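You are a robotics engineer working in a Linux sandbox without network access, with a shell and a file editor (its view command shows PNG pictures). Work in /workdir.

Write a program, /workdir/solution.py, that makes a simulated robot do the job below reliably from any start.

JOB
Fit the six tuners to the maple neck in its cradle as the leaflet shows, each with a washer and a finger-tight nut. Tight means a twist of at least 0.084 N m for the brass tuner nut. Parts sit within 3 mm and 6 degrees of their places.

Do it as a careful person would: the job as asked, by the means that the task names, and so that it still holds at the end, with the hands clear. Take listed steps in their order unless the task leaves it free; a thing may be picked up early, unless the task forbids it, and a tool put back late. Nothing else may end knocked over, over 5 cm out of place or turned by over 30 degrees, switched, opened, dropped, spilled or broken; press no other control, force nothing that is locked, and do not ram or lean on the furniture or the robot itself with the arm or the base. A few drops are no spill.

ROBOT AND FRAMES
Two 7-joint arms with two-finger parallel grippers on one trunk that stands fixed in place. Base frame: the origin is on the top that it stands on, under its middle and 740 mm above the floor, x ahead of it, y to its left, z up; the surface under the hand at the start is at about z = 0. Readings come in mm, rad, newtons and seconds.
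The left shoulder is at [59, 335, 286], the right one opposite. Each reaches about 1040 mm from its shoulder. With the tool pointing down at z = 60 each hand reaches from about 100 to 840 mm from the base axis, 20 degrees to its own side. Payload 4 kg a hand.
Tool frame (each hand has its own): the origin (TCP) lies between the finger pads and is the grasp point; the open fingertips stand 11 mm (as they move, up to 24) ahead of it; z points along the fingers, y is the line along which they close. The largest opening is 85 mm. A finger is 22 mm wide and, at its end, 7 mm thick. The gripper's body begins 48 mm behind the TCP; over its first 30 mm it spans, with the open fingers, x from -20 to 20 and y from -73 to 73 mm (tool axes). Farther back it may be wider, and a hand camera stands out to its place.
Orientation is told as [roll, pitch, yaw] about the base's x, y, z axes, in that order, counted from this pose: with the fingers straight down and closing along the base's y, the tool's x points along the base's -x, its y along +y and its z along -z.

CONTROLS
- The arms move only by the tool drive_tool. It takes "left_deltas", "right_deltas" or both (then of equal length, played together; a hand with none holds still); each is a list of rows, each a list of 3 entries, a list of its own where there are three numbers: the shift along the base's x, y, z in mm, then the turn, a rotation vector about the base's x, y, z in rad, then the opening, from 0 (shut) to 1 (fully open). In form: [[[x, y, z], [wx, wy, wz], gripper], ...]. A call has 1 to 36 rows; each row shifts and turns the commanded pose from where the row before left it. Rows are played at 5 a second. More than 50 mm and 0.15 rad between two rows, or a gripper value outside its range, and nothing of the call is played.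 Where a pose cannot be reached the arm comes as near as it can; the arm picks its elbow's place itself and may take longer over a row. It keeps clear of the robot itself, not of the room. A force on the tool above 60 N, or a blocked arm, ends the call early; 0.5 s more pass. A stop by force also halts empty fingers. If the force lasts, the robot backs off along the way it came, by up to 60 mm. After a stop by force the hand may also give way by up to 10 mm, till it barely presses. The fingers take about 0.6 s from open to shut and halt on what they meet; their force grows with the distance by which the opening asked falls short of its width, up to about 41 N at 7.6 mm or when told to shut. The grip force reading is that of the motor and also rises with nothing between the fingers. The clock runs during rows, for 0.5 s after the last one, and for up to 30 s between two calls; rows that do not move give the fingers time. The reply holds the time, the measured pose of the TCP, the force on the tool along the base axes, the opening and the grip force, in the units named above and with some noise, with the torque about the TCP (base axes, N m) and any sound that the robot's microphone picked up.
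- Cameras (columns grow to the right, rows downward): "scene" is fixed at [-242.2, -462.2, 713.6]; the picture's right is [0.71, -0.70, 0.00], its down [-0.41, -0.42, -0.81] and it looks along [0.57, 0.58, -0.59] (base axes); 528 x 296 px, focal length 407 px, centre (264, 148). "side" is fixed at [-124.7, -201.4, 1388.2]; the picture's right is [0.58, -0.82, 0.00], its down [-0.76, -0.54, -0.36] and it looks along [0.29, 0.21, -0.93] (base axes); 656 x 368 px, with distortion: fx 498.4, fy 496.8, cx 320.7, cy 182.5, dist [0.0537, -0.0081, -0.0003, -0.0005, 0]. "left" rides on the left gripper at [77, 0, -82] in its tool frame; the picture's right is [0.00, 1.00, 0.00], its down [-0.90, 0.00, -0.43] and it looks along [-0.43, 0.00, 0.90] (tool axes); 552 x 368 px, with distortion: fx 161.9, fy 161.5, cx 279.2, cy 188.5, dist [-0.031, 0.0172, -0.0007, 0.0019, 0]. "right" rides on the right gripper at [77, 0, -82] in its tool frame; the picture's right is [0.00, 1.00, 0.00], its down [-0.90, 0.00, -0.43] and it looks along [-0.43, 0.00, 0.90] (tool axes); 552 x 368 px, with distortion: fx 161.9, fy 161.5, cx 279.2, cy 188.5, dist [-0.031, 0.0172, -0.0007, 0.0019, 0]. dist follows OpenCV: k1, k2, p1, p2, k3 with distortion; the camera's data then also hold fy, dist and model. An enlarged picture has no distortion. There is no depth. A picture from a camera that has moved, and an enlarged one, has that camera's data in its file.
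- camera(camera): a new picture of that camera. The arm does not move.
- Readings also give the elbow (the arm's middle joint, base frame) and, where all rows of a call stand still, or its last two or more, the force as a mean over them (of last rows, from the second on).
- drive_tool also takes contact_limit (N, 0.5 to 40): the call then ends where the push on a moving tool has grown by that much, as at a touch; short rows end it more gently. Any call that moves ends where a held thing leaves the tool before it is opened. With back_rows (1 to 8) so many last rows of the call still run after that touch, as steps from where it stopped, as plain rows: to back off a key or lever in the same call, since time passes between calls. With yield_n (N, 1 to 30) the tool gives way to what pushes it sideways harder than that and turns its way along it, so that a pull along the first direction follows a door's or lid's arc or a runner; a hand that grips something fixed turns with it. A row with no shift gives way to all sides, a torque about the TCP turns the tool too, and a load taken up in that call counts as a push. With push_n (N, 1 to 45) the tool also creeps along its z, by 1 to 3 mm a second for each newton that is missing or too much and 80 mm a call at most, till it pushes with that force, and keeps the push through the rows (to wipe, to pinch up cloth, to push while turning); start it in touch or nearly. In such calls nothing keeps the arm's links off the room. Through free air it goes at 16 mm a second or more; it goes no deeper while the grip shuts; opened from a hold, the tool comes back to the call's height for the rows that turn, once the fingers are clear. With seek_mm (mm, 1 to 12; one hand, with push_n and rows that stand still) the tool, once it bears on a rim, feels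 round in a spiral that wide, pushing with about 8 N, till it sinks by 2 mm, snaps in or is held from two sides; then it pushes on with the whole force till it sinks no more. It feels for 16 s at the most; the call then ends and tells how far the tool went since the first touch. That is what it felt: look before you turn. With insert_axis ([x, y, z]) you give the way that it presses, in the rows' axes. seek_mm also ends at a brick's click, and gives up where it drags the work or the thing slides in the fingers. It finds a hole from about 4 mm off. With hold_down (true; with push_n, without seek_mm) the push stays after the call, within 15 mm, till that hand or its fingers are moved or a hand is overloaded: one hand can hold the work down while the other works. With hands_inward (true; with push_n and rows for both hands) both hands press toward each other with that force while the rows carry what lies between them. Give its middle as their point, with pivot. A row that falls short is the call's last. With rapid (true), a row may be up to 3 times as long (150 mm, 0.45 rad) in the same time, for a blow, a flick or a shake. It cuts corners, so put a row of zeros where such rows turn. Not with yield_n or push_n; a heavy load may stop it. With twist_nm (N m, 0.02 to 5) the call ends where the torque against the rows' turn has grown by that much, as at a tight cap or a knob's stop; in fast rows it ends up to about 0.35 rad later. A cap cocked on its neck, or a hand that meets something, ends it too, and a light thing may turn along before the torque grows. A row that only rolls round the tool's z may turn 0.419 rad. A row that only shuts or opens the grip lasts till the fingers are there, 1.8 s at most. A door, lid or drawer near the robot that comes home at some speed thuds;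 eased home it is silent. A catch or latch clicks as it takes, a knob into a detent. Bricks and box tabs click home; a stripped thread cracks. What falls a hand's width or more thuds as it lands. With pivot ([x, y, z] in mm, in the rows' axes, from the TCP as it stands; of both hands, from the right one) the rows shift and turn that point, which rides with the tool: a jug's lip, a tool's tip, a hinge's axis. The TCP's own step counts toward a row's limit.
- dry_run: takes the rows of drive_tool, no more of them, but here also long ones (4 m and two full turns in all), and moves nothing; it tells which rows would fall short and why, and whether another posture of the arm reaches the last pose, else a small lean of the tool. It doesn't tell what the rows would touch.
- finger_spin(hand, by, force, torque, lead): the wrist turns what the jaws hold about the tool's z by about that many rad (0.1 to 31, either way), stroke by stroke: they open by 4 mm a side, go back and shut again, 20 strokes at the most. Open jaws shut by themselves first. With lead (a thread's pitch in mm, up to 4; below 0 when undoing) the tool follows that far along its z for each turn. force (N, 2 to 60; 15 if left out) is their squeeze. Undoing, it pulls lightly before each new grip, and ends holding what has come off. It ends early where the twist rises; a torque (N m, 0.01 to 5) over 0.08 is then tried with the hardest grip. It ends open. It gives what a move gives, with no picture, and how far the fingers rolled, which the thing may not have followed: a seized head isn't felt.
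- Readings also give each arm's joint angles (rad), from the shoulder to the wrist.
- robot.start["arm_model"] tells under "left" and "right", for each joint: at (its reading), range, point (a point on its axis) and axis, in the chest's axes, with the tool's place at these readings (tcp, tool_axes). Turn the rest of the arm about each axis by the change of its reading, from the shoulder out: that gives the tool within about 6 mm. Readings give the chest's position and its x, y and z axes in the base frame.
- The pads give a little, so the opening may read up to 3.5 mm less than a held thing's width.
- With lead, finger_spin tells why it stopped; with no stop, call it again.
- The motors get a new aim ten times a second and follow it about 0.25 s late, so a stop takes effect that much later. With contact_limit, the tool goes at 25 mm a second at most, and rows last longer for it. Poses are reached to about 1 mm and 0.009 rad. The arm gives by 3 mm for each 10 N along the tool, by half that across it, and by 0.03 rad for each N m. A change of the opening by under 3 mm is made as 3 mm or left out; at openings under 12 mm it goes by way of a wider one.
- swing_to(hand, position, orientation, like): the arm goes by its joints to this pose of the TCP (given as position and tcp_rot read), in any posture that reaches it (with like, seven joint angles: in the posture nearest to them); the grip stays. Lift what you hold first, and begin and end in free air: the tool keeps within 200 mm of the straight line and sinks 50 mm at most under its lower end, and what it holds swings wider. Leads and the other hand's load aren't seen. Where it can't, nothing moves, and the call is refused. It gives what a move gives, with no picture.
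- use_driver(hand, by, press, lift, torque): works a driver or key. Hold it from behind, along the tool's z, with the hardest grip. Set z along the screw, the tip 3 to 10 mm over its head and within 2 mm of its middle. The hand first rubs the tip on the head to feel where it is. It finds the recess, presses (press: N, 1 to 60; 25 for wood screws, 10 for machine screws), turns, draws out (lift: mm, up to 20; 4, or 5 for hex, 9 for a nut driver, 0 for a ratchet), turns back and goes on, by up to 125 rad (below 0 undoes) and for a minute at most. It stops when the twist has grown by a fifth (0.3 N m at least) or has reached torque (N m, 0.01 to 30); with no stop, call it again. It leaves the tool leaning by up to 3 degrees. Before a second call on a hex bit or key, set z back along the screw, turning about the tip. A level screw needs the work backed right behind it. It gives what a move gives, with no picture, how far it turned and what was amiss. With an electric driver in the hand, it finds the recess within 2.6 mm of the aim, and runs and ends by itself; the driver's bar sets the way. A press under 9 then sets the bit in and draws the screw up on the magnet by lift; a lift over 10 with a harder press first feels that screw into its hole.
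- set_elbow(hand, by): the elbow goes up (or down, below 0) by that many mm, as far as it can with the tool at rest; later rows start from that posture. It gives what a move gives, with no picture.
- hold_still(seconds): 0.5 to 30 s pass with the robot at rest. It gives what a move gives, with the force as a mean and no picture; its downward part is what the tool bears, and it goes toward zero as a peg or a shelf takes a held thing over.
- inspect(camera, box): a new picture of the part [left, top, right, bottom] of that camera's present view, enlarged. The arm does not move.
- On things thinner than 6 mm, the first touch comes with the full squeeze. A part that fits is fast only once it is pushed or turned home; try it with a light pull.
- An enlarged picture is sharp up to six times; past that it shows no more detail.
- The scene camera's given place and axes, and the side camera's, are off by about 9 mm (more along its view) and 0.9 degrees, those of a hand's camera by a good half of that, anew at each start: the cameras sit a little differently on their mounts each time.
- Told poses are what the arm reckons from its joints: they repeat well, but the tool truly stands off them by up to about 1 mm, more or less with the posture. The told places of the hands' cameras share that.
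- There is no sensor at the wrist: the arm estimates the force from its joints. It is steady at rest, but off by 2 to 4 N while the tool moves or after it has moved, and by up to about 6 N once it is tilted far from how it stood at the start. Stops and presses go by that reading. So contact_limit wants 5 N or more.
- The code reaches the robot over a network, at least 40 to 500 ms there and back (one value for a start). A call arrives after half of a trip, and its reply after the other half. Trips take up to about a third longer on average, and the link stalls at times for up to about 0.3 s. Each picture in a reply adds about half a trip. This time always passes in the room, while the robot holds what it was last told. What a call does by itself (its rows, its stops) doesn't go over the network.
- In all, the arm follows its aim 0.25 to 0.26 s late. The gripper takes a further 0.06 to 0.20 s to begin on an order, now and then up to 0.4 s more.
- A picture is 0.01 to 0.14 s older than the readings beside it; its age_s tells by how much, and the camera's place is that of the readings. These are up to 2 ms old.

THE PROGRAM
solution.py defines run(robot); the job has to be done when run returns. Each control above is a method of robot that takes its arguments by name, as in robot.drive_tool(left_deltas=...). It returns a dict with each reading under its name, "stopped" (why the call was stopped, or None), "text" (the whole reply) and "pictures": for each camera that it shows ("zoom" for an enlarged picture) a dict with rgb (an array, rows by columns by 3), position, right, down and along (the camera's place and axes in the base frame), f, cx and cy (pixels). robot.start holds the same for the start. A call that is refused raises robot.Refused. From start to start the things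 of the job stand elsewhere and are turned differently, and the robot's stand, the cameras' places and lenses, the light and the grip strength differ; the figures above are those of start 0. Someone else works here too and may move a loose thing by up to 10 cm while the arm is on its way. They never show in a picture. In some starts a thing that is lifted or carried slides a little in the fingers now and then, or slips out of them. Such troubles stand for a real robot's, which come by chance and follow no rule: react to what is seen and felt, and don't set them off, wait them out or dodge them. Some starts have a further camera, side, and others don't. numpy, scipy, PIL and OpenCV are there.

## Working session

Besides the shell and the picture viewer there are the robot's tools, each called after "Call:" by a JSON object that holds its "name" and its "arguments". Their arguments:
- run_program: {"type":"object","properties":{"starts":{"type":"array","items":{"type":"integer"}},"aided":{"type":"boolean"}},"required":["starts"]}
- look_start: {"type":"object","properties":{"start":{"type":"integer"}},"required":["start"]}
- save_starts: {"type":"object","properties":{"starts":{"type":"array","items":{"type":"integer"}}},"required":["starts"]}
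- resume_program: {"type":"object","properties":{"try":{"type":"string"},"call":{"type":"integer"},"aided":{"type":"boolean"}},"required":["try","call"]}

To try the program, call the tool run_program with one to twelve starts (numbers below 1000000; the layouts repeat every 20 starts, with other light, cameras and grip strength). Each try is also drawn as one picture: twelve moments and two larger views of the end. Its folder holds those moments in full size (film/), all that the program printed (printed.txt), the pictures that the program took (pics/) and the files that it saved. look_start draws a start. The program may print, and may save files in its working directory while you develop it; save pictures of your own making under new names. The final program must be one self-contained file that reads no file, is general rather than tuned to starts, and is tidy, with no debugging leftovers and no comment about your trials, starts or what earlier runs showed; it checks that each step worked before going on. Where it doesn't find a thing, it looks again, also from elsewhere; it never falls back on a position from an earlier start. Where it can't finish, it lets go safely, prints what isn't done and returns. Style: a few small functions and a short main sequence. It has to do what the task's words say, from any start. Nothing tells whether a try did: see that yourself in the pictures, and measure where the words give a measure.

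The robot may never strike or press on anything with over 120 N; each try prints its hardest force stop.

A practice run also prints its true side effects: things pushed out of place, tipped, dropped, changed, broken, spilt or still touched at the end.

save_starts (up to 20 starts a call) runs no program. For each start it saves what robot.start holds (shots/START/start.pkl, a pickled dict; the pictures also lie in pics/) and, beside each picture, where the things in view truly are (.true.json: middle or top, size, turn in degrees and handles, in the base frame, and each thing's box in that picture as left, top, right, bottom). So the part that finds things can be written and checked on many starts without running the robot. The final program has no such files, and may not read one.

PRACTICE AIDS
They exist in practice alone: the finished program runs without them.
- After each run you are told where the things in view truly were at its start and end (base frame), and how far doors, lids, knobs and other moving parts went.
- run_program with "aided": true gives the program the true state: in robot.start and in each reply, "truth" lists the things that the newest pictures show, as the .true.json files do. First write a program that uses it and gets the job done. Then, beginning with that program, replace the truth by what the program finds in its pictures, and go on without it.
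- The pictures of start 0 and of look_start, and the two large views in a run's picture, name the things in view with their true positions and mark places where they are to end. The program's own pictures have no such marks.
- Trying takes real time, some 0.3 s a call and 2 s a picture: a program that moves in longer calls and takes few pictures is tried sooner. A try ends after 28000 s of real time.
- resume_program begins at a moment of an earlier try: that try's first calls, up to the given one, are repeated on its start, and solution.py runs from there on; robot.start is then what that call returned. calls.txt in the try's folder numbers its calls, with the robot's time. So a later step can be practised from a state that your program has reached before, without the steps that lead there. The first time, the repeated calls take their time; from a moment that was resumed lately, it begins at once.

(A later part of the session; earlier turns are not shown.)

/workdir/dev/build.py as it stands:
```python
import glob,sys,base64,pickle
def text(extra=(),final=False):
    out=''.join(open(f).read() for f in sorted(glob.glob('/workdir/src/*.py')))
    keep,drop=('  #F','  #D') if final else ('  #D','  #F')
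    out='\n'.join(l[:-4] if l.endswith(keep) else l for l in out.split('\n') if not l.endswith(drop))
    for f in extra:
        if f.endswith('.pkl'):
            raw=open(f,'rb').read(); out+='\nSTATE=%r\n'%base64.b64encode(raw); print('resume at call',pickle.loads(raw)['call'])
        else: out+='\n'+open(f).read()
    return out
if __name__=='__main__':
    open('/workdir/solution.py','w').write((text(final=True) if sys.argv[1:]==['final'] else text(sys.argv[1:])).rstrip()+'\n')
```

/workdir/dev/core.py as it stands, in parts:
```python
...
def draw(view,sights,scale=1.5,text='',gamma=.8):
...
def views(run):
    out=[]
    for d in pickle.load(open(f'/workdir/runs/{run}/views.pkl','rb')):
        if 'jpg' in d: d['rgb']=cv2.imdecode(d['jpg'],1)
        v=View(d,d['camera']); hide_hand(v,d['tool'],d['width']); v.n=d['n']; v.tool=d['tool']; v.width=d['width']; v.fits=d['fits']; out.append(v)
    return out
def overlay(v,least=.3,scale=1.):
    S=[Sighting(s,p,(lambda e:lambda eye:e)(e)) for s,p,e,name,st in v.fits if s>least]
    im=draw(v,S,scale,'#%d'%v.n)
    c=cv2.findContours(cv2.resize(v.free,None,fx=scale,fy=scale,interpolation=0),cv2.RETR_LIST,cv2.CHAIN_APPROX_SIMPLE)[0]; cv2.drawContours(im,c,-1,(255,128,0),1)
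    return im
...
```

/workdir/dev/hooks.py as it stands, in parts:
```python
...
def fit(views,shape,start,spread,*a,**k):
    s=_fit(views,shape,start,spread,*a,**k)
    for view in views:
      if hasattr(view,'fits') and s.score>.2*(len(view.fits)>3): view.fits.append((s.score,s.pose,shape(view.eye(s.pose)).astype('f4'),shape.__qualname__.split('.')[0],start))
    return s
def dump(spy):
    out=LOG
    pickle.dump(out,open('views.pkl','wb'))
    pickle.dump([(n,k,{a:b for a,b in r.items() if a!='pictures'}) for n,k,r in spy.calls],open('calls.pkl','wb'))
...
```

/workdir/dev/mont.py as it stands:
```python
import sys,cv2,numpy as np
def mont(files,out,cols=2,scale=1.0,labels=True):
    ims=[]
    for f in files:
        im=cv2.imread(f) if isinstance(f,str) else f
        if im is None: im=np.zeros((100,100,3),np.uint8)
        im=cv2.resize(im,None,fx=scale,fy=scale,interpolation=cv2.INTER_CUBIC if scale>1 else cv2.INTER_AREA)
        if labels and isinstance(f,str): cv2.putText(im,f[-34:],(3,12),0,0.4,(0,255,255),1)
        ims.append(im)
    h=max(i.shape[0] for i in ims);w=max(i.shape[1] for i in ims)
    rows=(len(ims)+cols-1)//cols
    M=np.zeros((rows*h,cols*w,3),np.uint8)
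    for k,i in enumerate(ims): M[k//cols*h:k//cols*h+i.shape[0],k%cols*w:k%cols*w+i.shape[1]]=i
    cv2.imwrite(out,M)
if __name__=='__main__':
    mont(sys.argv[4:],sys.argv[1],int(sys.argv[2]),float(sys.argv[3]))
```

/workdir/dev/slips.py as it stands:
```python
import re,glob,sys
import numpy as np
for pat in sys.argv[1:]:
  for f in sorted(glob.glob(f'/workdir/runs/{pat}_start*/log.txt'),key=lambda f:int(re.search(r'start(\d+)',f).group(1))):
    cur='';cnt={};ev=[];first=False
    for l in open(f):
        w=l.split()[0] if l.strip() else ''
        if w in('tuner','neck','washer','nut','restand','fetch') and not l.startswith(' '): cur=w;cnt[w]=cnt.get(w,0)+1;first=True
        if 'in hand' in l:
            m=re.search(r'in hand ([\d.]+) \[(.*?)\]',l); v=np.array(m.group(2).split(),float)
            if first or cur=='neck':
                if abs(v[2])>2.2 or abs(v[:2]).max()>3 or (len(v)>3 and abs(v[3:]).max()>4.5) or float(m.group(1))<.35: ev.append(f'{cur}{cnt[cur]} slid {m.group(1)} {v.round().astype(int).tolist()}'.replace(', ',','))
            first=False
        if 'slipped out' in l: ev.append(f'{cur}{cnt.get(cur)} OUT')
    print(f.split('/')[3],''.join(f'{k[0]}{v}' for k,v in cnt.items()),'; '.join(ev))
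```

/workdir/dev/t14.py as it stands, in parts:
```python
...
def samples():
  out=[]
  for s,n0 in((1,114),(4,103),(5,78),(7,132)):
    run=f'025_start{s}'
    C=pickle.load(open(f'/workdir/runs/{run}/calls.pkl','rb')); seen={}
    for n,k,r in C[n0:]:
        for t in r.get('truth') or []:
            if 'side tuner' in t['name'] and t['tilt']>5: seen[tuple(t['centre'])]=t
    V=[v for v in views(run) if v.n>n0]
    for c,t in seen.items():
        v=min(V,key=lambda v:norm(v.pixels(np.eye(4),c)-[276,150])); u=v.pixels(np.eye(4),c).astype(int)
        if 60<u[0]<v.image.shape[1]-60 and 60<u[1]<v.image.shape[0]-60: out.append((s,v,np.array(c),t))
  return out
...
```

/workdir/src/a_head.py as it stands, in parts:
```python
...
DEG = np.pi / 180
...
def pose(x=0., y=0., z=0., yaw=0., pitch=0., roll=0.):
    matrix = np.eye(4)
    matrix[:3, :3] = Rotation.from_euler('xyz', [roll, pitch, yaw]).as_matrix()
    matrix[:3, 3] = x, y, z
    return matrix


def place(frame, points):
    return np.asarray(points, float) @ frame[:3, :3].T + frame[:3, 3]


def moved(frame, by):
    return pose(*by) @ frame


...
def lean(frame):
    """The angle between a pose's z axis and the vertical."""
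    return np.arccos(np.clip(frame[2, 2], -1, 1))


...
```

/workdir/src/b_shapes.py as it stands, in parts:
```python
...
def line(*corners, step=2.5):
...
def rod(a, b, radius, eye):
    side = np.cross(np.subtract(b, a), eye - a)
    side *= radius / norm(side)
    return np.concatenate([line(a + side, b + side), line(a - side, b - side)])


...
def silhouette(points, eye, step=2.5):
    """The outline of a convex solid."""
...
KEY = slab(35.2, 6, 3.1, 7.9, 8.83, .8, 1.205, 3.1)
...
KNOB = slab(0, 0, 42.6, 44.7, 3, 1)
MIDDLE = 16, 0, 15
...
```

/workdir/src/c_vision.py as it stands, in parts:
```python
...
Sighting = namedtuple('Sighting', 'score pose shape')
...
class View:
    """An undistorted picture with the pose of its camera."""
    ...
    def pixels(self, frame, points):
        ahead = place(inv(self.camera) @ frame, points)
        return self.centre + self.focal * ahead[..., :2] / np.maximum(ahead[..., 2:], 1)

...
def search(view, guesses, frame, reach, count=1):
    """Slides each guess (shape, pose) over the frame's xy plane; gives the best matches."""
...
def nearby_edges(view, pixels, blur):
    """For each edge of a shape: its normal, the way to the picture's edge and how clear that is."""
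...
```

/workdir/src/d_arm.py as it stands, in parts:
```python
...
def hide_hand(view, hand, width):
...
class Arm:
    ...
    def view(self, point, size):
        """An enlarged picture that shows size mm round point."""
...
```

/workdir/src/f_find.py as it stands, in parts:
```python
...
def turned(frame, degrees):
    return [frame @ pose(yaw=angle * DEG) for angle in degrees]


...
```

```bash
cd /workdir/dev; python3 - <<'E'
from core import *
import cv2
ims=[]
for run,ns in (('044_start0',(70,71,74,76,78)),('044_start8',None),('044_start17',(73,76,78,80))):
    vs=views(run)
    print(run,[v.n for v in vs][:60])
E
grep -n "saved lost" ../runs/044_start*/log.txt | cut -c1-120; grep -A6 "saved lost" ../runs/044_start8/log.txt | cut -c1-150 | head -20
```

```text
044_start0 [8, 10, 12, 14, 16, 18, 20, 22, 25, 27, 29, 31, 33, 35, 37, 39, 41, 43, 45, 50, 57, 71, 76, 79, 82, 84, 86, 88, 90, 93, 96, 98, 106, 108, 112, 114, 118, 120, 122, 124, 126, 128, 130, 134, 138, 141, 143, 145, 148, 151, 153, 155, 158, 161, 164, 168, 170, 174, 188, 191]
044_start8 [16, 18, 20, 22, 36, 38, 40, 42, 45, 48, 50, 56, 58, 60, 62, 64, 66, 68, 70, 73, 80, 87, 92, 112, 135, 138, 141, 144, 146, 148, 150, 152, 155, 160, 163, 166, 168, 171, 175, 177, 180, 183, 186, 189, 191, 194, 197, 200, 202, 205, 208, 211, 214, 216, 219, 222, 225, 228, 230, 232]
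044_start17 [9, 11, 13, 15, 17, 19, 21, 23, 26, 28, 30, 32, 34, 36, 38, 40, 42, 45, 49, 55, 60, 64, 73, 76, 79, 82, 84, 86, 88, 91, 94, 96, 100, 103, 106, 108, 110, 113, 116, 118, 120, 122, 124, 126, 129, 131, 133, 135, 139, 142, 145, 147, 149, 152, 155, 158, 161, 163, 168, 181]
../runs/044_start0/log.txt:10:saved lost71 call 72
../runs/044_start10/log.txt:21:saved lost120 call 121
../runs/044_start10/log.txt:40:saved lost179 call 180
../runs/044_start10/log.txt:45:saved lost217 call 218
../runs/044_start10/log.txt:55:saved lost238 call 239
../runs/044_start10/log.txt:58:saved lost247 call 248
../runs/044_start10/log.txt:66:saved lost268 call 269
../runs/044_start10/log.txt:69:saved lost277 call 278
../runs/044_start10/log.txt:77:saved lost302 call 303
../runs/044_start10/log.txt:80:saved lost310 call 311
../runs/044_start10/log.txt:88:saved lost333 call 334
../runs/044_start10/log.txt:96:saved lost353 call 354
../runs/044_start10/log.txt:104:saved lost372 call 373
../runs/044_start10/log.txt:112:saved lost393 call 394
../runs/044_start10/log.txt:120:saved lost412 call 413
../runs/044_start10/log.txt:172:saved lost652 call 653
../runs/044_start10/log.txt:175:saved lost659 call 660
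../runs/044_start10/log.txt:178:saved lost678 call 679
../runs/044_start10/log.txt:187:saved lost713 call 714
../runs/044_start10/log.txt:226:saved lost921 call 922
../runs/044_start11/log.txt:28:saved lost99 call 100
../runs/044_start11/log.txt:41:saved lost131 call 132
../runs/044_start11/log.txt:57:saved lost178 call 179
../runs/044_start11/log.txt:84:saved lost247 call 248
../runs/044_start11/log.txt:100:saved lost292 call 293
../runs/044_start14/log.txt:15:saved lost75 call 76
../runs/044_start14/log.txt:30:saved lost112 call 113
../runs/044_start14/log.txt:53:saved lost179 call 180
../runs/044_start17/log.txt:15:saved lost73 call 74
../runs/044_start2/log.txt:27:saved lost108 call 109
../runs/044_start2/log.txt:48:saved lost162 call 163
../runs/044_start2/log.txt:56:saved lost184 call 185
../runs/044_start5/log.txt:29:saved lost115 call 116
../runs/044_start5/log.txt:50:saved lost176 call 177
../runs/044_start5/log.txt:58:saved lost209 call 210
../runs/044_start5/log.txt:69:saved lost258 call 259
../runs/044_start5/log.txt:79:saved lost285 call 286
../runs/044_start8/log.txt:49:saved lost135 call 136
saved lost135 call 136
   hunt 0.80 [221.1  276.78  15.23 -17.38 -86.95 -43.16]
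   hunt 0.50 [400.74 213.53  25.32  23.82 -86.64  64.09]
   hunt 0.53 [ 392.91  207.77   27.04  -43.73  -88.09 -136.25]
   hunt 0.50 [457.36 201.34   8.8    0.   -90.    -0.9 ]
   hunt 0.55 [407.02  30.22   8.8    0.   -90.    84.36]
   hunt 0.52 [406.98  37.07   8.8    0.   -90.   -83.72]
```

```bash
cd /workdir/dev; python3 - <<'E'
from core import *
ims=[]
for run,ns in (('044_start0',(71,79,82)),('044_start8',(135,141,144)),('044_start17',(73,79,82))):
    for v in views(run):
        if v.n in ns: ims.append(draw(v,[],1.,run[4:]+' #%d'%v.n))
mont(ims,'/workdir/view/a.png',3,1)
E
```

```text
(no output)
```

View /workdir/view/a.png

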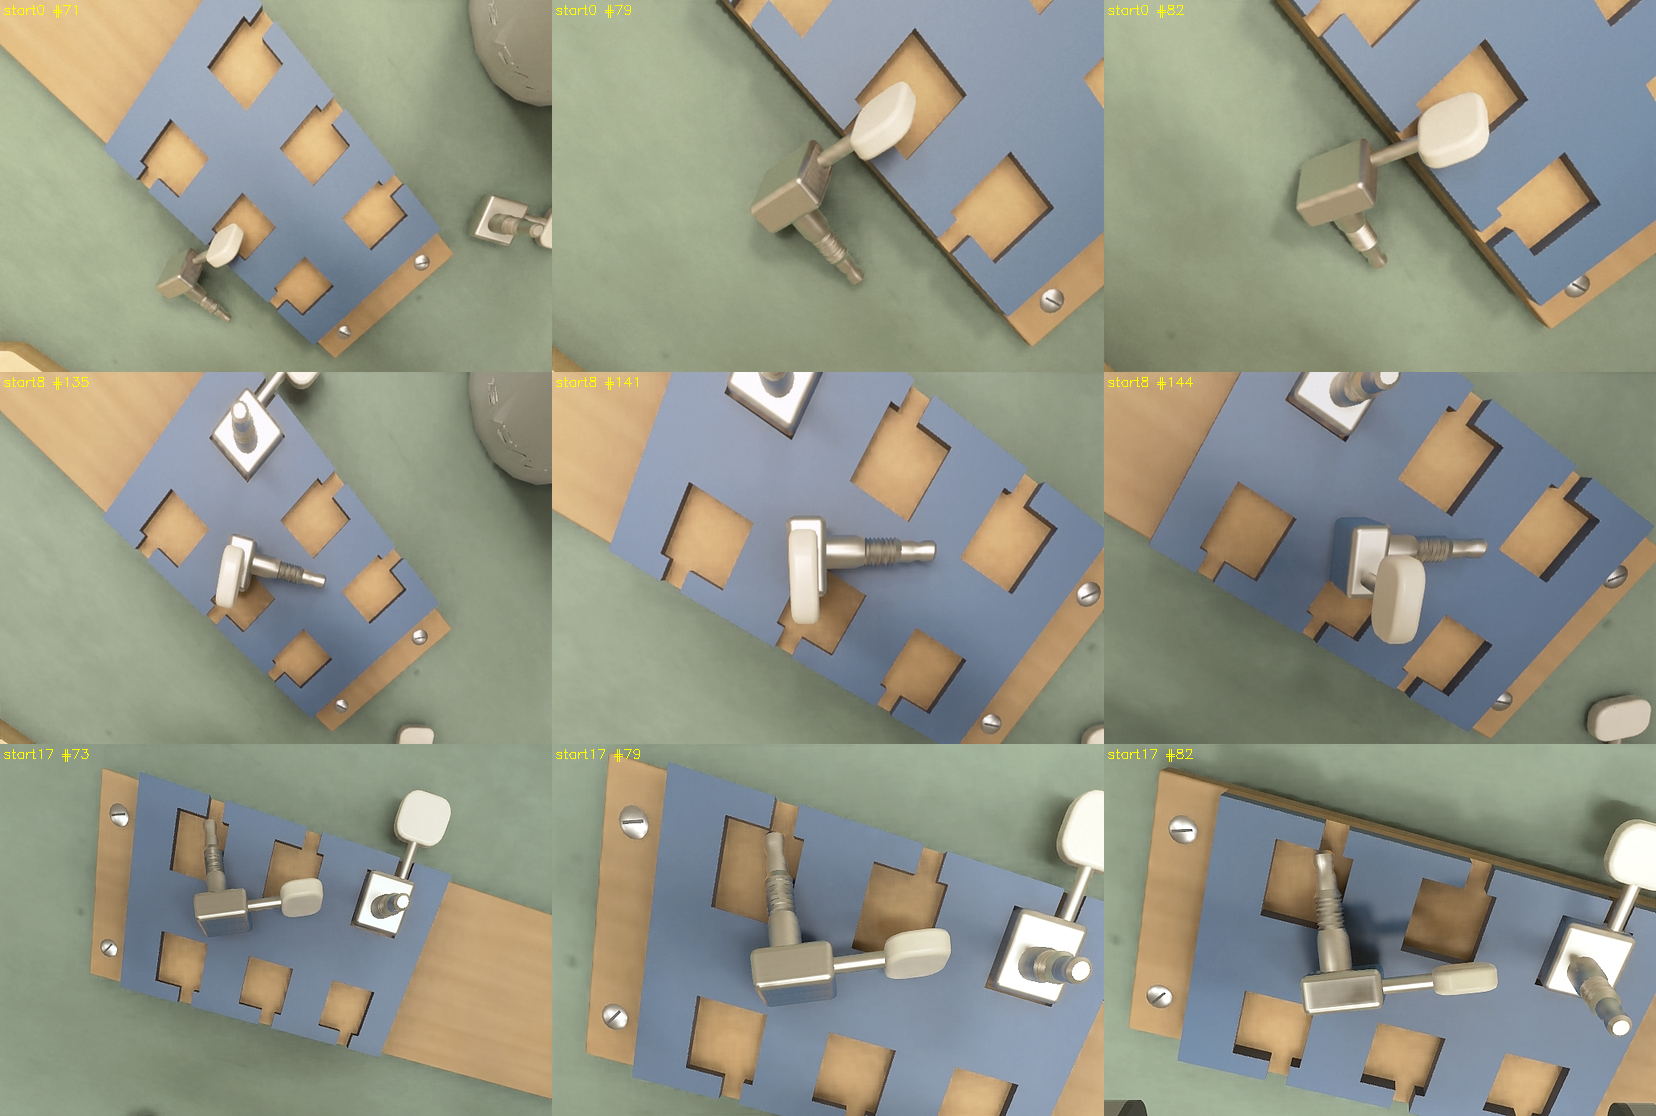

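```bash
cd /workdir; grep -v "^    \[\|UNWIND\|in hand\|short" runs/044_start10/log.txt | cut -c1-190 | sed -n 14,62p
```

```text
   hunt 0.50 [197.52 678.36  10.32 -84.03 -80.   178.2 ]
   hunt 0.61 [ 12.27 756.4    1.92 110.45 -11.32  -2.3 ] 0.56 [ 10.62 756.21   1.89 109.21 -12.04  -0.47]
stray [-146.  169.] [ 10. 765.  20.] [([10.0, 768.0, 27.0], 12)]
tuner [218.2  760.11   0.   157.31] left [180.  -0.] [ 135.01  598.06   14.   -179.71]
   pick 0.61 [ 0.73  0.86  0.   -0.47  0.    0.  ]
   width 9.3
   set 0.74 [ 0.44  0.43  1.36  0.08  0.03 -0.01]
tuner [ 10.62 756.21   1.89 109.21] left [180. -15.] [179.01 598.28  14.     0.29]
   pick 0.48 [ 0.16  0.5   0.01 -0.14  0.    0.  ]
   width 9.3
Setback: dropped on purpose at [-100.  119.   92.].
# 174 377.9
count: nest 0.70 [(1, 0)] 3
saved lost179 call 180
   hunt 0.72 [  82.58  686.96   10.56  -80.94   -0.18 -100.  ]
   hunt 0.50 [211.91 667.22   8.8    0.   -90.    -0.23]
   hunt 0.66 [179.62 554.96  16.29   1.77   0.77  -1.4 ] 0.59 [179.09 556.22  15.24   0.68   0.27  -0.05]
stray [ 34. -43.] [191. 554.  31.] [([196.0, 552.0, 36.0], 0)]
saved lost217 call 218
   hunt 0.77 [  82.21  686.81   10.41  -81.19   -0.23 -100.  ] 0.49 [ 85.44 687.94  10.78 -83.13   0.44 -85.79]
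stray [-58.  80.] [ 99. 676.  17.] [([108.0, 672.0, 13.0], 90)]
restand [ 85.44 687.94  10.78 -83.13   0.44 -85.79] left [ 112.18  691.15   29.76 -173.16   -0.      0.  ] -> [  57.94  715.19   34.67 -173.16   70.79    0.  ]
   pick 0.49 [ 0.  0.  0. -0.  0.  0.]
   width 8.4
#233 drive_tool {'left_deltas': 13} t 494.0 ('l', [110.9, 691.1, 91.8], [-0.002, 0.003, -3.019], 'F', [0.7, -0.1, -1.3], 'T', [0.24, 0.21, -0.14], 'w', 0.0, 29.4) ['stopped in row 3 (left ha
Setback: a part slipped out of the fingers.
# 233 494.0
count: nest 0.71 [(1, 0)] 3
saved lost238 call 239
   hunt 0.74 [ 79.52 688.01   9.   -84.06   0.   -90.  ] 0.49 [ 78.07 687.59  10.4  -83.24  -0.58 -99.98]
stray [-65.  80.] [ 93. 676.  14.] [([103.0, 672.0, 13.0], 90)]
saved lost247 call 248
   hunt 0.60 [181.19 557.16  13.28   0.35 -13.72  -0.32] 0.58 [179.03 555.83  14.35   1.02  -0.02  -0.47]
stray [ 33. -42.] [191. 554.  30.] [([196.0, 552.0, 36.0], 0)]
restand [ 78.07 687.59  10.4  -83.24  -0.58 -99.98] left [ 108.46  691.13   24.3  -173.35  -10.      0.  ] -> [  55.8   714.1    34.69 -173.35   74.98    0.  ]
   pick 0.49 [ 0. -0.  0. -0.  0.  0.]
Setback: the fingers met something beside a tuner.
# 263 553.1
count: nest 0.69 [(1, 0)] 3
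saved lost268 call 269
   hunt 0.76 [ 79.15 687.89   9.   -84.17   0.   -90.  ] 0.49 [ 78.   687.93  10.13 -83.43  -0.57 -99.98]
stray [-65.  80.] [ 92. 676.  14.] [([103.0, 672.0, 13.0], 90)]
saved lost277 call 278
   hunt 0.58 [181.35 557.    12.55   0.35 -14.16  -0.21] 0.60 [179.04 555.86  14.97   0.98   0.22  -0.24]
stray [ 33. -43.] [191. 554.  30.] [([196.0, 552.0, 36.0], 0)]
restand [ 78.   687.93  10.13 -83.43  -0.57 -99.98] left [ 108.39  691.38   24.02 -173.53  -10.      0.  ] -> [  55.76  714.89   34.69 -173.53   74.98   -0.  ]
   pick 0.49 [-0. -0.  0.  0.  0. -0.]
Setback: the fingers met something beside a tuner.
# 297 613.0
```

```bash
cd /workdir/dev; python3 - <<'E'
from core import *
ims=[]
vs=views('044_start10'); print([v.n for v in vs][22:60])
for v in vs:
    if v.n in (126,128,129,130,131,185,186,187,188,189,190,223,224,225,226,227,228): ims.append(overlay(v,.5,1.))
mont(ims[:6],'/workdir/view/a.png',3,1)
E
```

```text
[59, 61, 63, 65, 67, 69, 71, 73, 75, 77, 79, 82, 85, 89, 95, 100, 111, 120, 123, 129, 131, 133, 135, 138, 141, 143, 145, 148, 151, 155, 161, 166, 170, 179, 182, 185, 188, 190]
```

View /workdir/view/a.png

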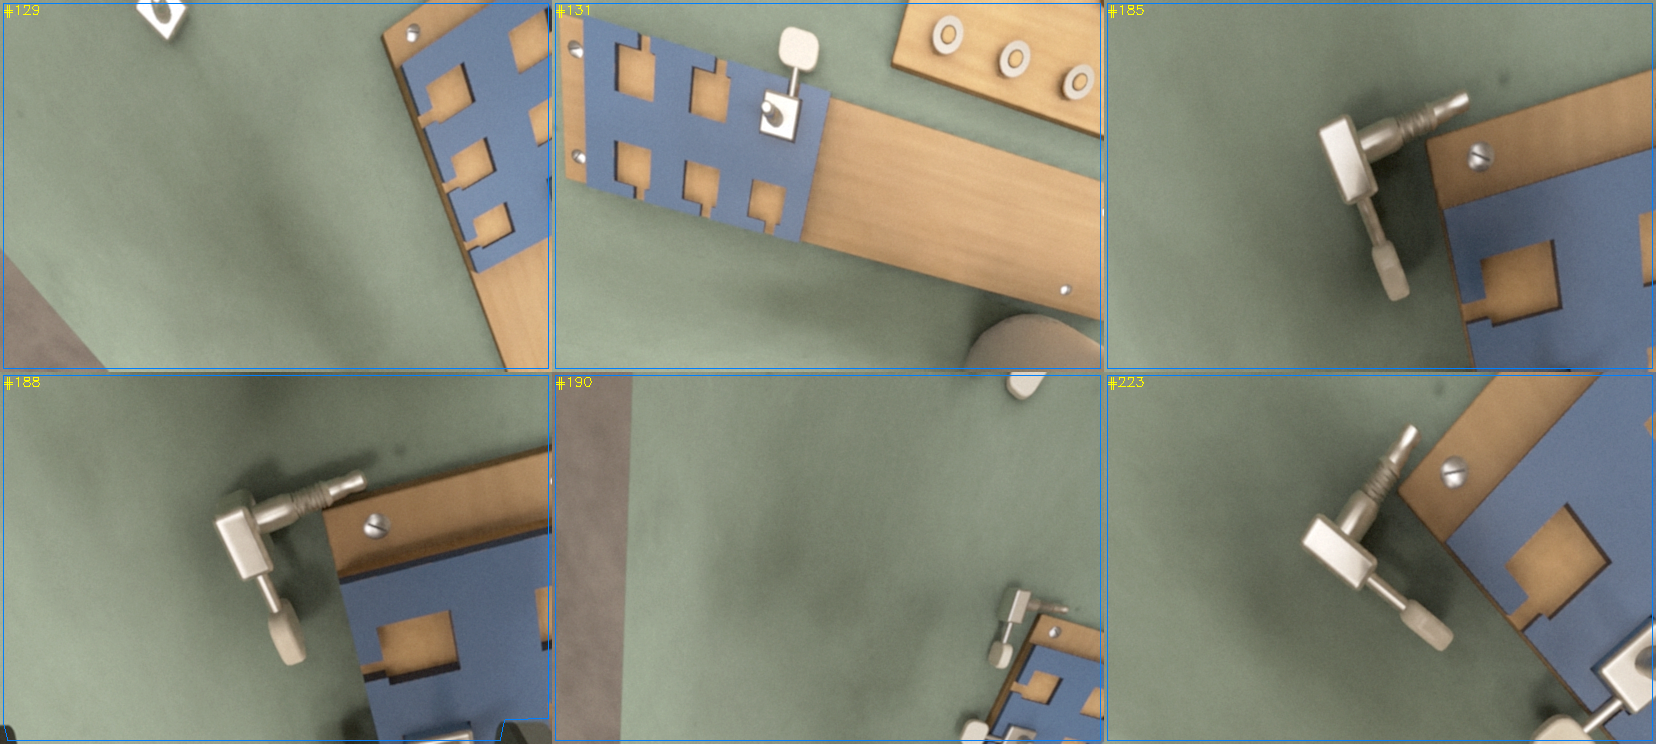

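```bash
cd /workdir; cat dev/t36.py dev/off.py | cut -c1-200; python3 - <<'E'
import pickle
c=pickle.load(open('runs/044_start10/calls.pkl','rb'))
for n,k,r in c[184:186]:
    print(n,[d for d in r.get('truth',[]) if 'side tuner' in d['name']][:2])
E
```

```text
from off import *
b,st=bench_of('/workdir/runs/043_start9/state_get_ready.pkl')
V={v.n:v for v in views('043_start9')}
for vs,r in (([167],95),([167,170],15),([205,207],15),([207],95),([165],95)):
    t=time.time(); v=V[vs[0]]; p=np.array([377,475,10.]) if vs[0] not in(165,) else st['nest'][:3,3]
    print(vs,[(round(s.score,2),six(s.pose).round()) for s in spot_tuners(b,[V[n] for n in vs],p,r)][:3],round(time.time()-t,1))
from core import *
import re
class R: start=pickle.load(open('/workdir/shots/0/start.pkl','rb')); Refused=Exception
Arm.rehearse=lambda self,ways: True
Bench.use=lambda self,arm: arm
def bench_of(f):
    st=pickle.load(open(f,'rb')); b=Bench(R); b.nest,b.neck,b.rack,b.leaflet,b.seated=st['nest'],st['neck'],st['rack'],st['leaflet'],st['seated']
    for a in b.arms: a.aim=a.unpolar(330,a.outward*65*DEG,230)
    return b,st
def truths(run,kind):
    return [(np.array(eval(re.search(r'\[.*?\]',l).group())),int(l.split(']')[1].split()[0])) for l in open(f'/workdir/runs/{run}/log.txt') if l.startswith('TRUTH '+kind)]
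RUNS=[f.split('/')[3] for f in sorted(glob.glob('/workdir/runs/034_start*/state_dropped.pkl'))]
inspect [{'name': 'bass side tuner', 'centre': [196.0, 552.0, 36.0], 'size': [26.0, 53.0, 44.0], 'yaw': -89.0, 'tilt': 0, 'foot_top_z': [14.0, 59.0]}, {'name': 'bass side tuner', 'centre': [53.0, 893.0, 22.0], 'size': [26.0, 53.0, 44.0], 'yaw': -139.0, 'tilt': 0, 'foot_top_z': [0.0, 45.0]}]
drive_tool [{'name': 'bass side tuner', 'centre': [196.0, 552.0, 36.0], 'size': [26.0, 53.0, 44.0], 'yaw': -89.0, 'tilt': 0, 'foot_top_z': [14.0, 59.0]}, {'name': 'bass side tuner', 'centre': [53.0, 893.0, 22.0], 'size': [26.0, 53.0, 44.0], 'yaw': -139.0, 'tilt': 0, 'foot_top_z': [0.0, 45.0]}]
```

```bash
cd /workdir; python3 dev/slips.py 025 028 039 043 044 2>&1 | cut -c1-200 | head -40
```

```text
028_start0 t2 
028_start1 t7n1w6n6 
028_start2 t7n1w6n6 
028_start3 t2 tuner2 OUT
028_start4 t6n1w6n6 
028_start5 t6n1w6n6 
028_start6 t6n1w4 neck1 slid 0.80 [1,-1,-5,0,0,-1]; washer2 OUT
028_start7 t8n1w6n6 tuner1 slid 0.51 [0,1,-3,1,1,1]; tuner4 OUT; tuner7 OUT
028_start8  
028_start9 t8n1 tuner3 OUT; tuner6 slid 0.35 [-1,-4,0,-4,0,0]
028_start16 t1 
028_start17 t6n1w6n6 
039_start3 t6n1w6n6 
039_start8 t6n1w6n6 
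039_start10 t7n1w6n6 tuner1 slid 0.61 [-1,1,3,-1,4,1]
039_start11 t7n1w6n6 
039_start12 t6n1 neck1 slid 0.81 [-1,-1,-6,0,0,0]; neck1 slid 0.84 [-1,-1,-4,0,0,0]; neck1 slid 0.84 [-1,-1,-4,0,0,1]
039_start15 t6n1w6n6 
039_start19 t6n1w6n6 
043_start0 t6n1w5 
043_start1 t6n1w1 
043_start4 t6n1w2 
043_start6 t6n1w1 
043_start9 t6r1 tuner2 OUT; tuner3 slid 0.62 [0,0,1,-1,-1,8]; tuner6 OUT
043_start12 t7n1 tuner6 OUT; neck1 slid 0.22 [-2,-9,0,0,0,0]
043_start13 t7n1w4 
043_start16 t6n2w1 neck1 OUT
044_start0 t1 tuner1 OUT
044_start2 t8r1n1 
044_start5 t8r1n1 
044_start8 t2 
044_start10 t7r11 restand1 OUT
044_start11 t10r1n1 
044_start14 t9n5 
044_start17 t2 
```

```bash
cd /workdir/dev; cat > mkset.py <<'E'
# gathers hunts (rough view, two close views, true tuners) from runs
from core import *
out=[]
for run in sys.argv[2:]:
    C=pickle.load(open(f'/workdir/runs/{run}/calls.pkl','rb')); V=pickle.load(open(f'/workdir/runs/{run}/views.pkl','rb'))
    st=pickle.load(open(f'/workdir/runs/{run}/state_get_ready.pkl','rb'))
    rough=None
    for i,d in enumerate(V[:-1]):
        z=d['tool'][2,3]
        if abs(z-200)<2: rough=d
        if abs(z-110)<2 and abs(V[i+1]['tool'][2,3]-110)<2 and rough is not None and not V[i-1].get('first'):
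            d['first']=True
            r=[c[2] for c in C if True][min(d['n']-1,len(C)-1)]
            tr=[t for t in r.get('truth',[]) if 'side tuner' in t['name']]
            cam=d['camera']; ray=cam[:3,:3]@np.r_[(np.array([276,184])-[d['cx'],d['cy']])/d['f'],1]
            pt=cam[:3,3]+ray*(12-cam[2,3])/ray[2]
            near=[t for t in tr if norm(np.subtract(t['centre'],pt)[:2])<28]
            strip=lambda d:{k:v for k,v in d.items() if k!='fits'}
            out.append(dict(run=run,n=d['n'],rough=strip(rough),close=[strip(d),strip(V[i+1])],point=pt,truth=near[:1],nest=st['nest'],neck=st['neck'],rack=st['rack']))
keep=[]
for o in out:
    if o['truth'] and any(k['truth'] and k['run']==o['run'] and norm(np.subtract(k['truth'][0]['centre'],o['truth'][0]['centre']))<3 for k in keep): continue
    keep.append(o)
pickle.dump(keep,open(sys.argv[1],'wb'))
print(len(keep),sum(bool(o['truth']) for o in keep))
for i,o in enumerate(keep):
    if o['truth']: t=o['truth'][0]; print(i,o['run'],o['n'],t['name'][:4],t['centre'],t['tilt'],t['yaw'],o['point'].round())
E
python3 mkset.py set1.pkl 044_start0 044_start2 044_start5 044_start8 044_start10 044_start11 044_start14 044_start17 | cut -c1-120
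```

```text
178 26
0 044_start0 79 bass [259.0, 306.0, 16.0] 110 -156.0 [262. 294.  12.]
30 044_start2 114 treb [19.0, 612.0, 22.0] 0 -61.0 [ 22. 613.  12.]
31 044_start2 169 bass [285.0, 776.0, 7.0] 107 68.0 [285. 784.  12.]
32 044_start2 191 bass [280.0, 800.0, 22.0] 0 5.0 [283. 792.  12.]
33 044_start5 121 treb [225.0, 280.0, 41.0] 2 -57.0 [228. 283.  12.]
34 044_start5 182 treb [247.0, 401.0, 13.0] 90 57.0 [233. 379.  12.]
35 044_start5 190 bass [296.0, 286.0, 36.0] 0 -90.0 [295. 276.  12.]
36 044_start5 206 bass [297.0, 202.0, 36.0] 0 -90.0 [288. 202.  12.]
38 044_start5 264 treb [240.0, 398.0, 22.0] 0 -105.0 [244. 399.  12.]
39 044_start8 141 treb [213.0, 300.0, 46.0] 90 31.0 [215. 288.  12.]
85 044_start10 148 bass [10.0, 768.0, 27.0] 12 19.0 [ 13. 766.  12.]
86 044_start10 185 bass [108.0, 672.0, 13.0] 90 -3.0 [ 97. 678.  12.]
88 044_start10 213 bass [196.0, 552.0, 36.0] 0 -89.0 [193. 555.  12.]
89 044_start10 244 bass [103.0, 672.0, 13.0] 90 -4.0 [ 94. 678.  12.]
92 044_start10 657 treb [340.0, 764.0, 13.0] 90 -83.0 [339. 777.  12.]
94 044_start10 700 bass [197.0, 593.0, 36.0] 0 -90.0 [193. 596.  12.]
105 044_start11 111 bass [-20.0, 173.0, 22.0] 0 153.0 [-13. 179.  12.]
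107 044_start11 147 treb [292.0, 175.0, 22.0] 0 -165.0 [295. 168.  12.]
108 044_start11 184 treb [250.0, 327.0, 22.0] 0 36.0 [246. 330.  12.]
109 044_start11 253 treb [266.0, 617.0, 22.0] 0 85.0 [257. 618.  12.]
110 044_start11 298 treb [344.0, 199.0, 22.0] 0 90.0 [337. 198.  12.]
111 044_start14 81 treb [126.0, 593.0, 42.0] 0 -104.0 [130. 592.  12.]
113 044_start14 124 treb [117.0, 593.0, 36.0] 0 -90.0 [122. 618.  12.]
114 044_start14 134 bass [115.0, 758.0, 22.0] 0 75.0 [122. 758.  12.]
115 044_start14 184 bass [216.0, 761.0, 22.0] 0 -14.0 [214. 759.  12.]
116 044_start17 79 bass [230.0, 562.0, 28.0] 110 22.0 [223. 564.  12.]
```

```bash
cd /workdir/dev; cat > t40.py <<'E'
from core import *
SET=pickle.load(open('set1.pkl','rb'))
def mk(d):
    d=dict(d); d['rgb']=cv2.imdecode(d['jpg'],1); v=View(d,d['camera']); hide_hand(v,d['tool'],d['width']); v.n=d['n']; return v
def box_edges(low,high,step=3.):
    corners=np.array(list(itertools.product(*zip(low,high))))
    return np.concatenate([line(a,b,step=step) for a,b in itertools.combinations(corners,2) if (a!=b).sum()==1])
def behind(points,eye,low,high):
    ends=(np.array([low,high])[:,None]-points)/(eye-points+1e-9)
    return np.maximum(ends.min(0).max(1),0)<ends.max(0).min(1)
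CASE=box_edges((-8.3,-8.5,.5),(12.3,11.5,10.5))
SOLIDS=[((-8,-8.2,.8),(12,11.2,10.2)),((28,-3,3.6),(42.5,15,7.4)),((-2.6,-2.6,11),(2.6,2.6,33))]
def any_shape(side):
    def shape(eye):
        eye=eye*[1,side,1]
        edges=np.concatenate([silhouette(KEY,eye,2.5),CASE,silhouette(KNOB,eye,2.5),rod((13,6,5.6),(26,6,5.6),2.25,eye),
            rod((0,0,11),(0,0,22),4.5,eye),rod((0,0,23),(0,0,33),3.8,eye),rod((0,0,34),(0,0,42),2.7,eye)])
        hidden=np.any([behind(edges[:,0],eye,*solid) for solid in SOLIDS],0)
        return edges[~hidden]*[1,side,1]
    return shape
ANY={side:any_shape(side) for side in (1,-1)}
def attitudes(n):
    k=np.arange(n)+.5
    return [pose(pitch=p)@pose(yaw=y)@pose(*-np.array(MIDDLE,float)) for p,y in zip(np.arccos(1-2*k/n),k*2.39996)]
def facing(view,point):
    d=view.camera[:3,3]-point
    return pose(*point,np.arctan2(d[1],d[0]),np.arccos(d[2]/norm(d)))
def cands(view,point,reach,n=150,step=9):
    frame=facing(view,point); found=[]; spins=turned(frame,range(0,360,step))
    for shape,att in itertools.product(ANY.values(),attitudes(n)):
        e=shape(view.eye(frame@att)); fr=lambda eye:e
        found+=[m._replace(shape=shape) for m in search(view,[(fr,s@att) for s in spins],frame,reach)]
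    return sorted(found,key=score_of,reverse=True)
def clarity(view,shape,frame,blur):
    px=view.pixels(frame,shape(view.eye(frame)))
    return nearby_edges(view,px,blur)[2].mean()
def deepen(views,m):
    m=fit(views[:1],m.shape,m.pose,np.array([3,3,3,.15,.15,.15]),2)
    mid=place(m.pose,MIDDLE); ray=views[0].camera[:3,3]-mid; ray/=ray[2]
    st=max((moved(m.pose,ray*(z-mid[2])) for z in range(4,56,3)),key=lambda f:clarity(views[1],m.shape,f,3))
    return fit(views,m.shape,st,np.array([3,3,3,.15,.15,.15]),2)
def centre(s):
    side=1 if s.shape is ANY[1] else -1
    return place(s.pose,(17.6,3.7*side,22.3)),side
if __name__=='__main__':
    ims=[]
    for i in map(int,sys.argv[1:]):
        o=SET[i]; vs=[mk(d) for d in o['close']]; t=time.time()
        c=cands(vs[0],np.r_[o['point'][:2],20],22); t1=time.time()
        r=[(deepen(vs,m),k) for k,m in enumerate(c[:20])]; r.sort(key=lambda a:-a[0].score)
        tr=o['truth'][0] if o['truth'] else None
        print(i,tr and (tr['name'][:4],tr['centre'],tr['tilt']),'%.1f %.1f s'%(t1-t,time.time()-t1),'top %.2f'%c[0].score)
        for s,k in r[:3]: print('    %.2f rank %d'%(s.score,k),centre(s)[0].round(),centre(s)[1],round(lean(s.pose)/DEG))
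        ims+=[draw(v,[r[0][0]],.75,str(i)) for v in vs]
    mont(ims,'/workdir/view/a.png',4,1)
E
python3 t40.py 0 31 34 39 86 92 116 85
```

```text
0 ('bass', [259.0, 306.0, 16.0], 110) 5.4 1.4 s top 0.45
    0.50 rank 7 [258. 305.  16.] -1 115
    0.50 rank 3 [258. 305.  16.] -1 114
    0.40 rank 16 [256. 275.  29.] 1 65
31 ('bass', [285.0, 776.0, 7.0], 107) 5.1 1.4 s top 0.45
    0.47 rank 3 [286. 775.   7.] -1 109
    0.35 rank 17 [281. 772.  15.] -1 90
    0.33 rank 4 [271. 772.  21.] -1 93
34 ('treb', [247.0, 401.0, 13.0], 90) 4.9 1.4 s top 0.45
    0.40 rank 13 [247. 401.  12.] 1 94
    0.37 rank 4 [248. 402.  13.] 1 87
    0.37 rank 7 [246. 402.   9.] -1 94
39 ('treb', [213.0, 300.0, 46.0], 90) 5.1 1.3 s top 0.52
    0.45 rank 2 [212. 298.  48.] 1 91
    0.41 rank 0 [212. 297.  14.] -1 94
    0.40 rank 8 [211. 300.  13.] -1 89
86 ('bass', [108.0, 672.0, 13.0], 90) 4.9 1.5 s top 0.55
    0.42 rank 8 [108. 673.  14.] -1 83
    0.41 rank 4 [108. 673.  13.] -1 97
    0.39 rank 2 [108. 674.  17.] 1 96
92 ('treb', [340.0, 764.0, 13.0], 90) 5.0 1.4 s top 0.46
    0.36 rank 16 [342. 765.  14.] 1 93
    0.35 rank 3 [342. 765.  13.] 1 96
    0.35 rank 12 [343. 765.  12.] -1 88
116 ('bass', [230.0, 562.0, 28.0], 110) 5.1 1.4 s top 0.52
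    0.54 rank 3 [230. 561.  28.] -1 112
    0.37 rank 14 [228. 573.  13.] -1 93
    0.37 rank 2 [234. 562.  33.] -1 94
85 ('bass', [10.0, 768.0, 27.0], 12) 4.8 1.4 s top 0.50
    0.51 rank 1 [ 10. 769.  27.] -1 13
    0.51 rank 2 [ 10. 769.  27.] -1 13
    0.50 rank 6 [ 10. 769.  27.] -1 14
```

View /workdir/view/a.png

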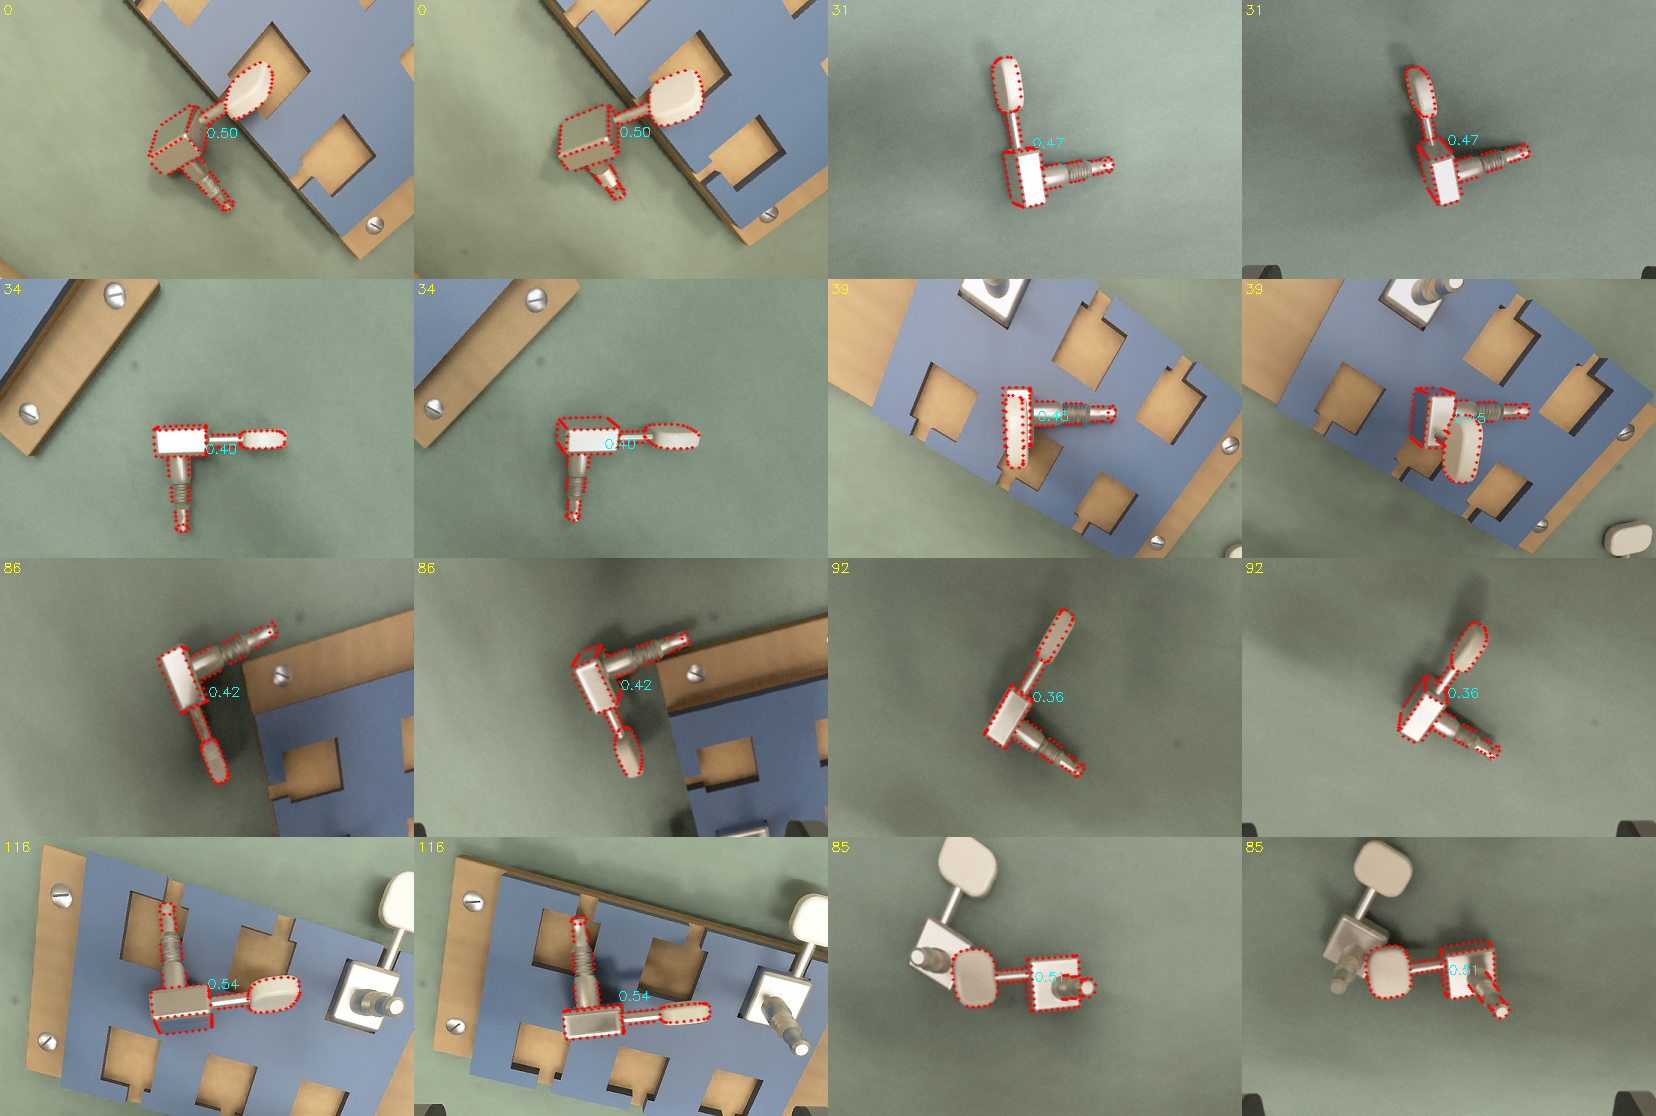

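```bash
cd /workdir/dev; cat > t41.py <<'E'
from t40 import *
def small(d,s):
    d=dict(d); im=cv2.imdecode(d['jpg'],1); d['rgb']=cv2.resize(im,None,fx=s,fy=s,interpolation=cv2.INTER_AREA)
    for k in('f','cx','cy'): d[k]=d[k]*s
    v=View(d,d['camera']); hide_hand(v,d['tool'],d['width']); v.n=d['n']; return v
s=float(sys.argv[1])
T=[0,31,34,39,86,92,116,85,33,35,111]
F=[i for i,o in enumerate(SET) if not o['truth']][::6]
for i in T+F:
    o=SET[i]; vs=[small(d,s) for d in o['close']]
    c=cands(vs[0],np.r_[o['point'][:2],20],22)
    r=[(deepen(vs,m),k) for k,m in enumerate(c[:24])]; r.sort(key=lambda a:-a[0].score)
    if o['truth']:
        tr=o['truth'][0]; ok=lambda a: norm(centre(a)[0]-tr['centre'])<3.5 and centre(a)[1]==(1 if tr['name'][0]=='t' else -1) and abs(lean(a.pose)/DEG-tr['tilt'])<8
        print(i,'true',[(round(a.score,2),k) for a,k in r if ok(a)][:2],'wrong',[round(a.score,2) for a,k in r if not ok(a)][:1],flush=True)
    else: print('F%d %.2f'%(i,r[0][0].score),end='; ',flush=True)
E
(python3 t41.py .5 > /tmp/a5 &  python3 t41.py .7 > /tmp/a7; wait); cat /tmp/a5; echo; cat /tmp/a7
```

```text
0 true [(np.float64(0.63), 3), (np.float64(0.63), 8)] wrong [np.float64(0.49)]
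31 true [(np.float64(0.53), 3)] wrong [np.float64(0.44)]
34 true [(np.float64(0.52), 12), (np.float64(0.49), 3)] wrong [np.float64(0.48)]
39 true [(np.float64(0.54), 8), (np.float64(0.53), 2)] wrong [np.float64(0.48)]
86 true [(np.float64(0.52), 3), (np.float64(0.51), 23)] wrong [np.float64(0.5)]
92 true [(np.float64(0.47), 2), (np.float64(0.46), 4)] wrong [np.float64(0.43)]
116 true [(np.float64(0.6), 2)] wrong [np.float64(0.46)]
85 true [(np.float64(0.61), 2), (np.float64(0.61), 0)] wrong [np.float64(0.59)]
33 true [(np.float64(0.62), 15), (np.float64(0.6), 2)] wrong [np.float64(0.65)]
35 true [(np.float64(0.68), 16), (np.float64(0.55), 15)] wrong [np.float64(0.72)]
111 true [(np.float64(0.65), 8), (np.float64(0.64), 15)] wrong [np.float64(0.66)]
F1 0.35; F7 0.40; F13 0.45; F19 0.37; F25 0.38; F40 0.39; F46 0.37; F52 0.40; F58 0.33; F64 0.36; F70 0.36; F76 0.33; F82 0.34; F93 0.36; F100 0.37; F112 0.34; F122 0.34; F128 0.41; F134 0.44; F140 0.39; F146 0.40; F152 0.32; F158 0.38; F164 0.37; F170 0.36; F176 0.44; 
0 true [(np.float64(0.57), 3), (np.float64(0.57), 7)] wrong [np.float64(0.45)]
31 true [(np.float64(0.51), 3)] wrong [np.float64(0.4)]
34 true [(np.float64(0.47), 13), (np.float64(0.43), 4)] wrong [np.float64(0.42)]
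39 true [(np.float64(0.48), 2), (np.float64(0.47), 9)] wrong [np.float64(0.43)]
86 true [(np.float64(0.47), 4), (np.float64(0.38), 8)] wrong [np.float64(0.45)]
92 true [(np.float64(0.42), 2), (np.float64(0.39), 13)] wrong [np.float64(0.39)]
116 true [(np.float64(0.55), 2)] wrong [np.float64(0.42)]
85 true [(np.float64(0.57), 1), (np.float64(0.57), 5)] wrong [np.float64(0.59)]
33 true [(np.float64(0.58), 2), (np.float64(0.58), 12)] wrong [np.float64(0.64)]
35 true [(np.float64(0.67), 16), (np.float64(0.53), 15)] wrong [np.float64(0.71)]
111 true [(np.float64(0.54), 15), (np.float64(0.54), 7)] wrong [np.float64(0.62)]
F1 0.32; F7 0.35; F13 0.42; F19 0.33; F25 0.33; F40 0.35; F46 0.34; F52 0.37; F58 0.33; F64 0.34; F70 0.33; F76 0.31; F82 0.32; F93 0.32; F100 0.31; F112 0.33; F122 0.33; F128 0.36; F134 0.43; F140 0.35; F146 0.32; F152 0.29; F158 0.37; F164 0.36; F170 0.31; F176 0.41; 
```

```bash
cd /workdir/dev; cat > t42.py <<'E'
from t40 import *
def small(d,s):
    d=dict(d); im=cv2.imdecode(d['jpg'],1); d['rgb']=cv2.resize(im,None,fx=s,fy=s,interpolation=cv2.INTER_AREA)
    for k in('f','cx','cy'): d[k]=d[k]*s
    v=View(d,d['camera']); hide_hand(v,d['tool'],d['width']); v.n=d['n']; return v
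if __name__=='__main__':
  out={}
  for i in [0,31,34,39,86,92,116,85,33,35,111]:
    o=SET[i]; vs=[small(d,.5) for d in o['close']]
    c=cands(vs[0],np.r_[o['point'][:2],20],22)
    r=sorted([deepen(vs,m) for m in c[:24]],key=score_of,reverse=True)
    out[i]=(r[0].pose,centre(r[0])[1]); print(i,o['truth'][0]['name'][:4],o['truth'][0]['centre'],centre(r[0]),round(lean(r[0].pose)/DEG),round(r[0].score,2))
  pickle.dump(out,open('poses1.pkl','wb'))
  ims=[]
  for i in (0,116,34,92):
    v=mk(SET[i]['close'][0]); P,side=out[i]; s=Sighting(0,P,ANY[side]); im=draw(v,[s],3,'')
    u=(v.pixels(P,[MIDDLE])[0]*3).astype(int); ims.append(im[max(0,u[1]-380):u[1]+380,max(0,u[0]-400):u[0]+400])
  mont([cv2.resize(a,(800,760)) for a in ims],'/workdir/view/a.png',2,1)
E
python3 t42.py
```

```text
0 bass [259.0, 306.0, 16.0] (array([258.1 , 305.32,  16.08]), -1) 113 0.63
31 bass [285.0, 776.0, 7.0] (array([285.99, 775.06,   6.63]), -1) 111 0.53
34 treb [247.0, 401.0, 13.0] (array([246.6 , 401.24,  11.3 ]), 1) 94 0.52
39 treb [213.0, 300.0, 46.0] (array([212.01, 299.31,  46.16]), 1) 91 0.54
86 bass [108.0, 672.0, 13.0] (array([108.02, 672.42,  13.11]), -1) 97 0.52
92 treb [340.0, 764.0, 13.0] (array([342.02, 765.35,  12.72]), 1) 96 0.47
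116 bass [230.0, 562.0, 28.0] (array([229.73, 561.15,  27.57]), -1) 113 0.6
85 bass [10.0, 768.0, 27.0] (array([  9.85, 769.18,  27.09]), -1) 13 0.61
33 treb [225.0, 280.0, 41.0] (array([225.14, 280.58,   7.13]), -1) 179 0.65
35 bass [296.0, 286.0, 36.0] (array([295.93, 287.8 ,   3.66]), 1) 174 0.72
111 treb [126.0, 593.0, 42.0] (array([125.76, 592.92,   8.57]), -1) 178 0.66
```

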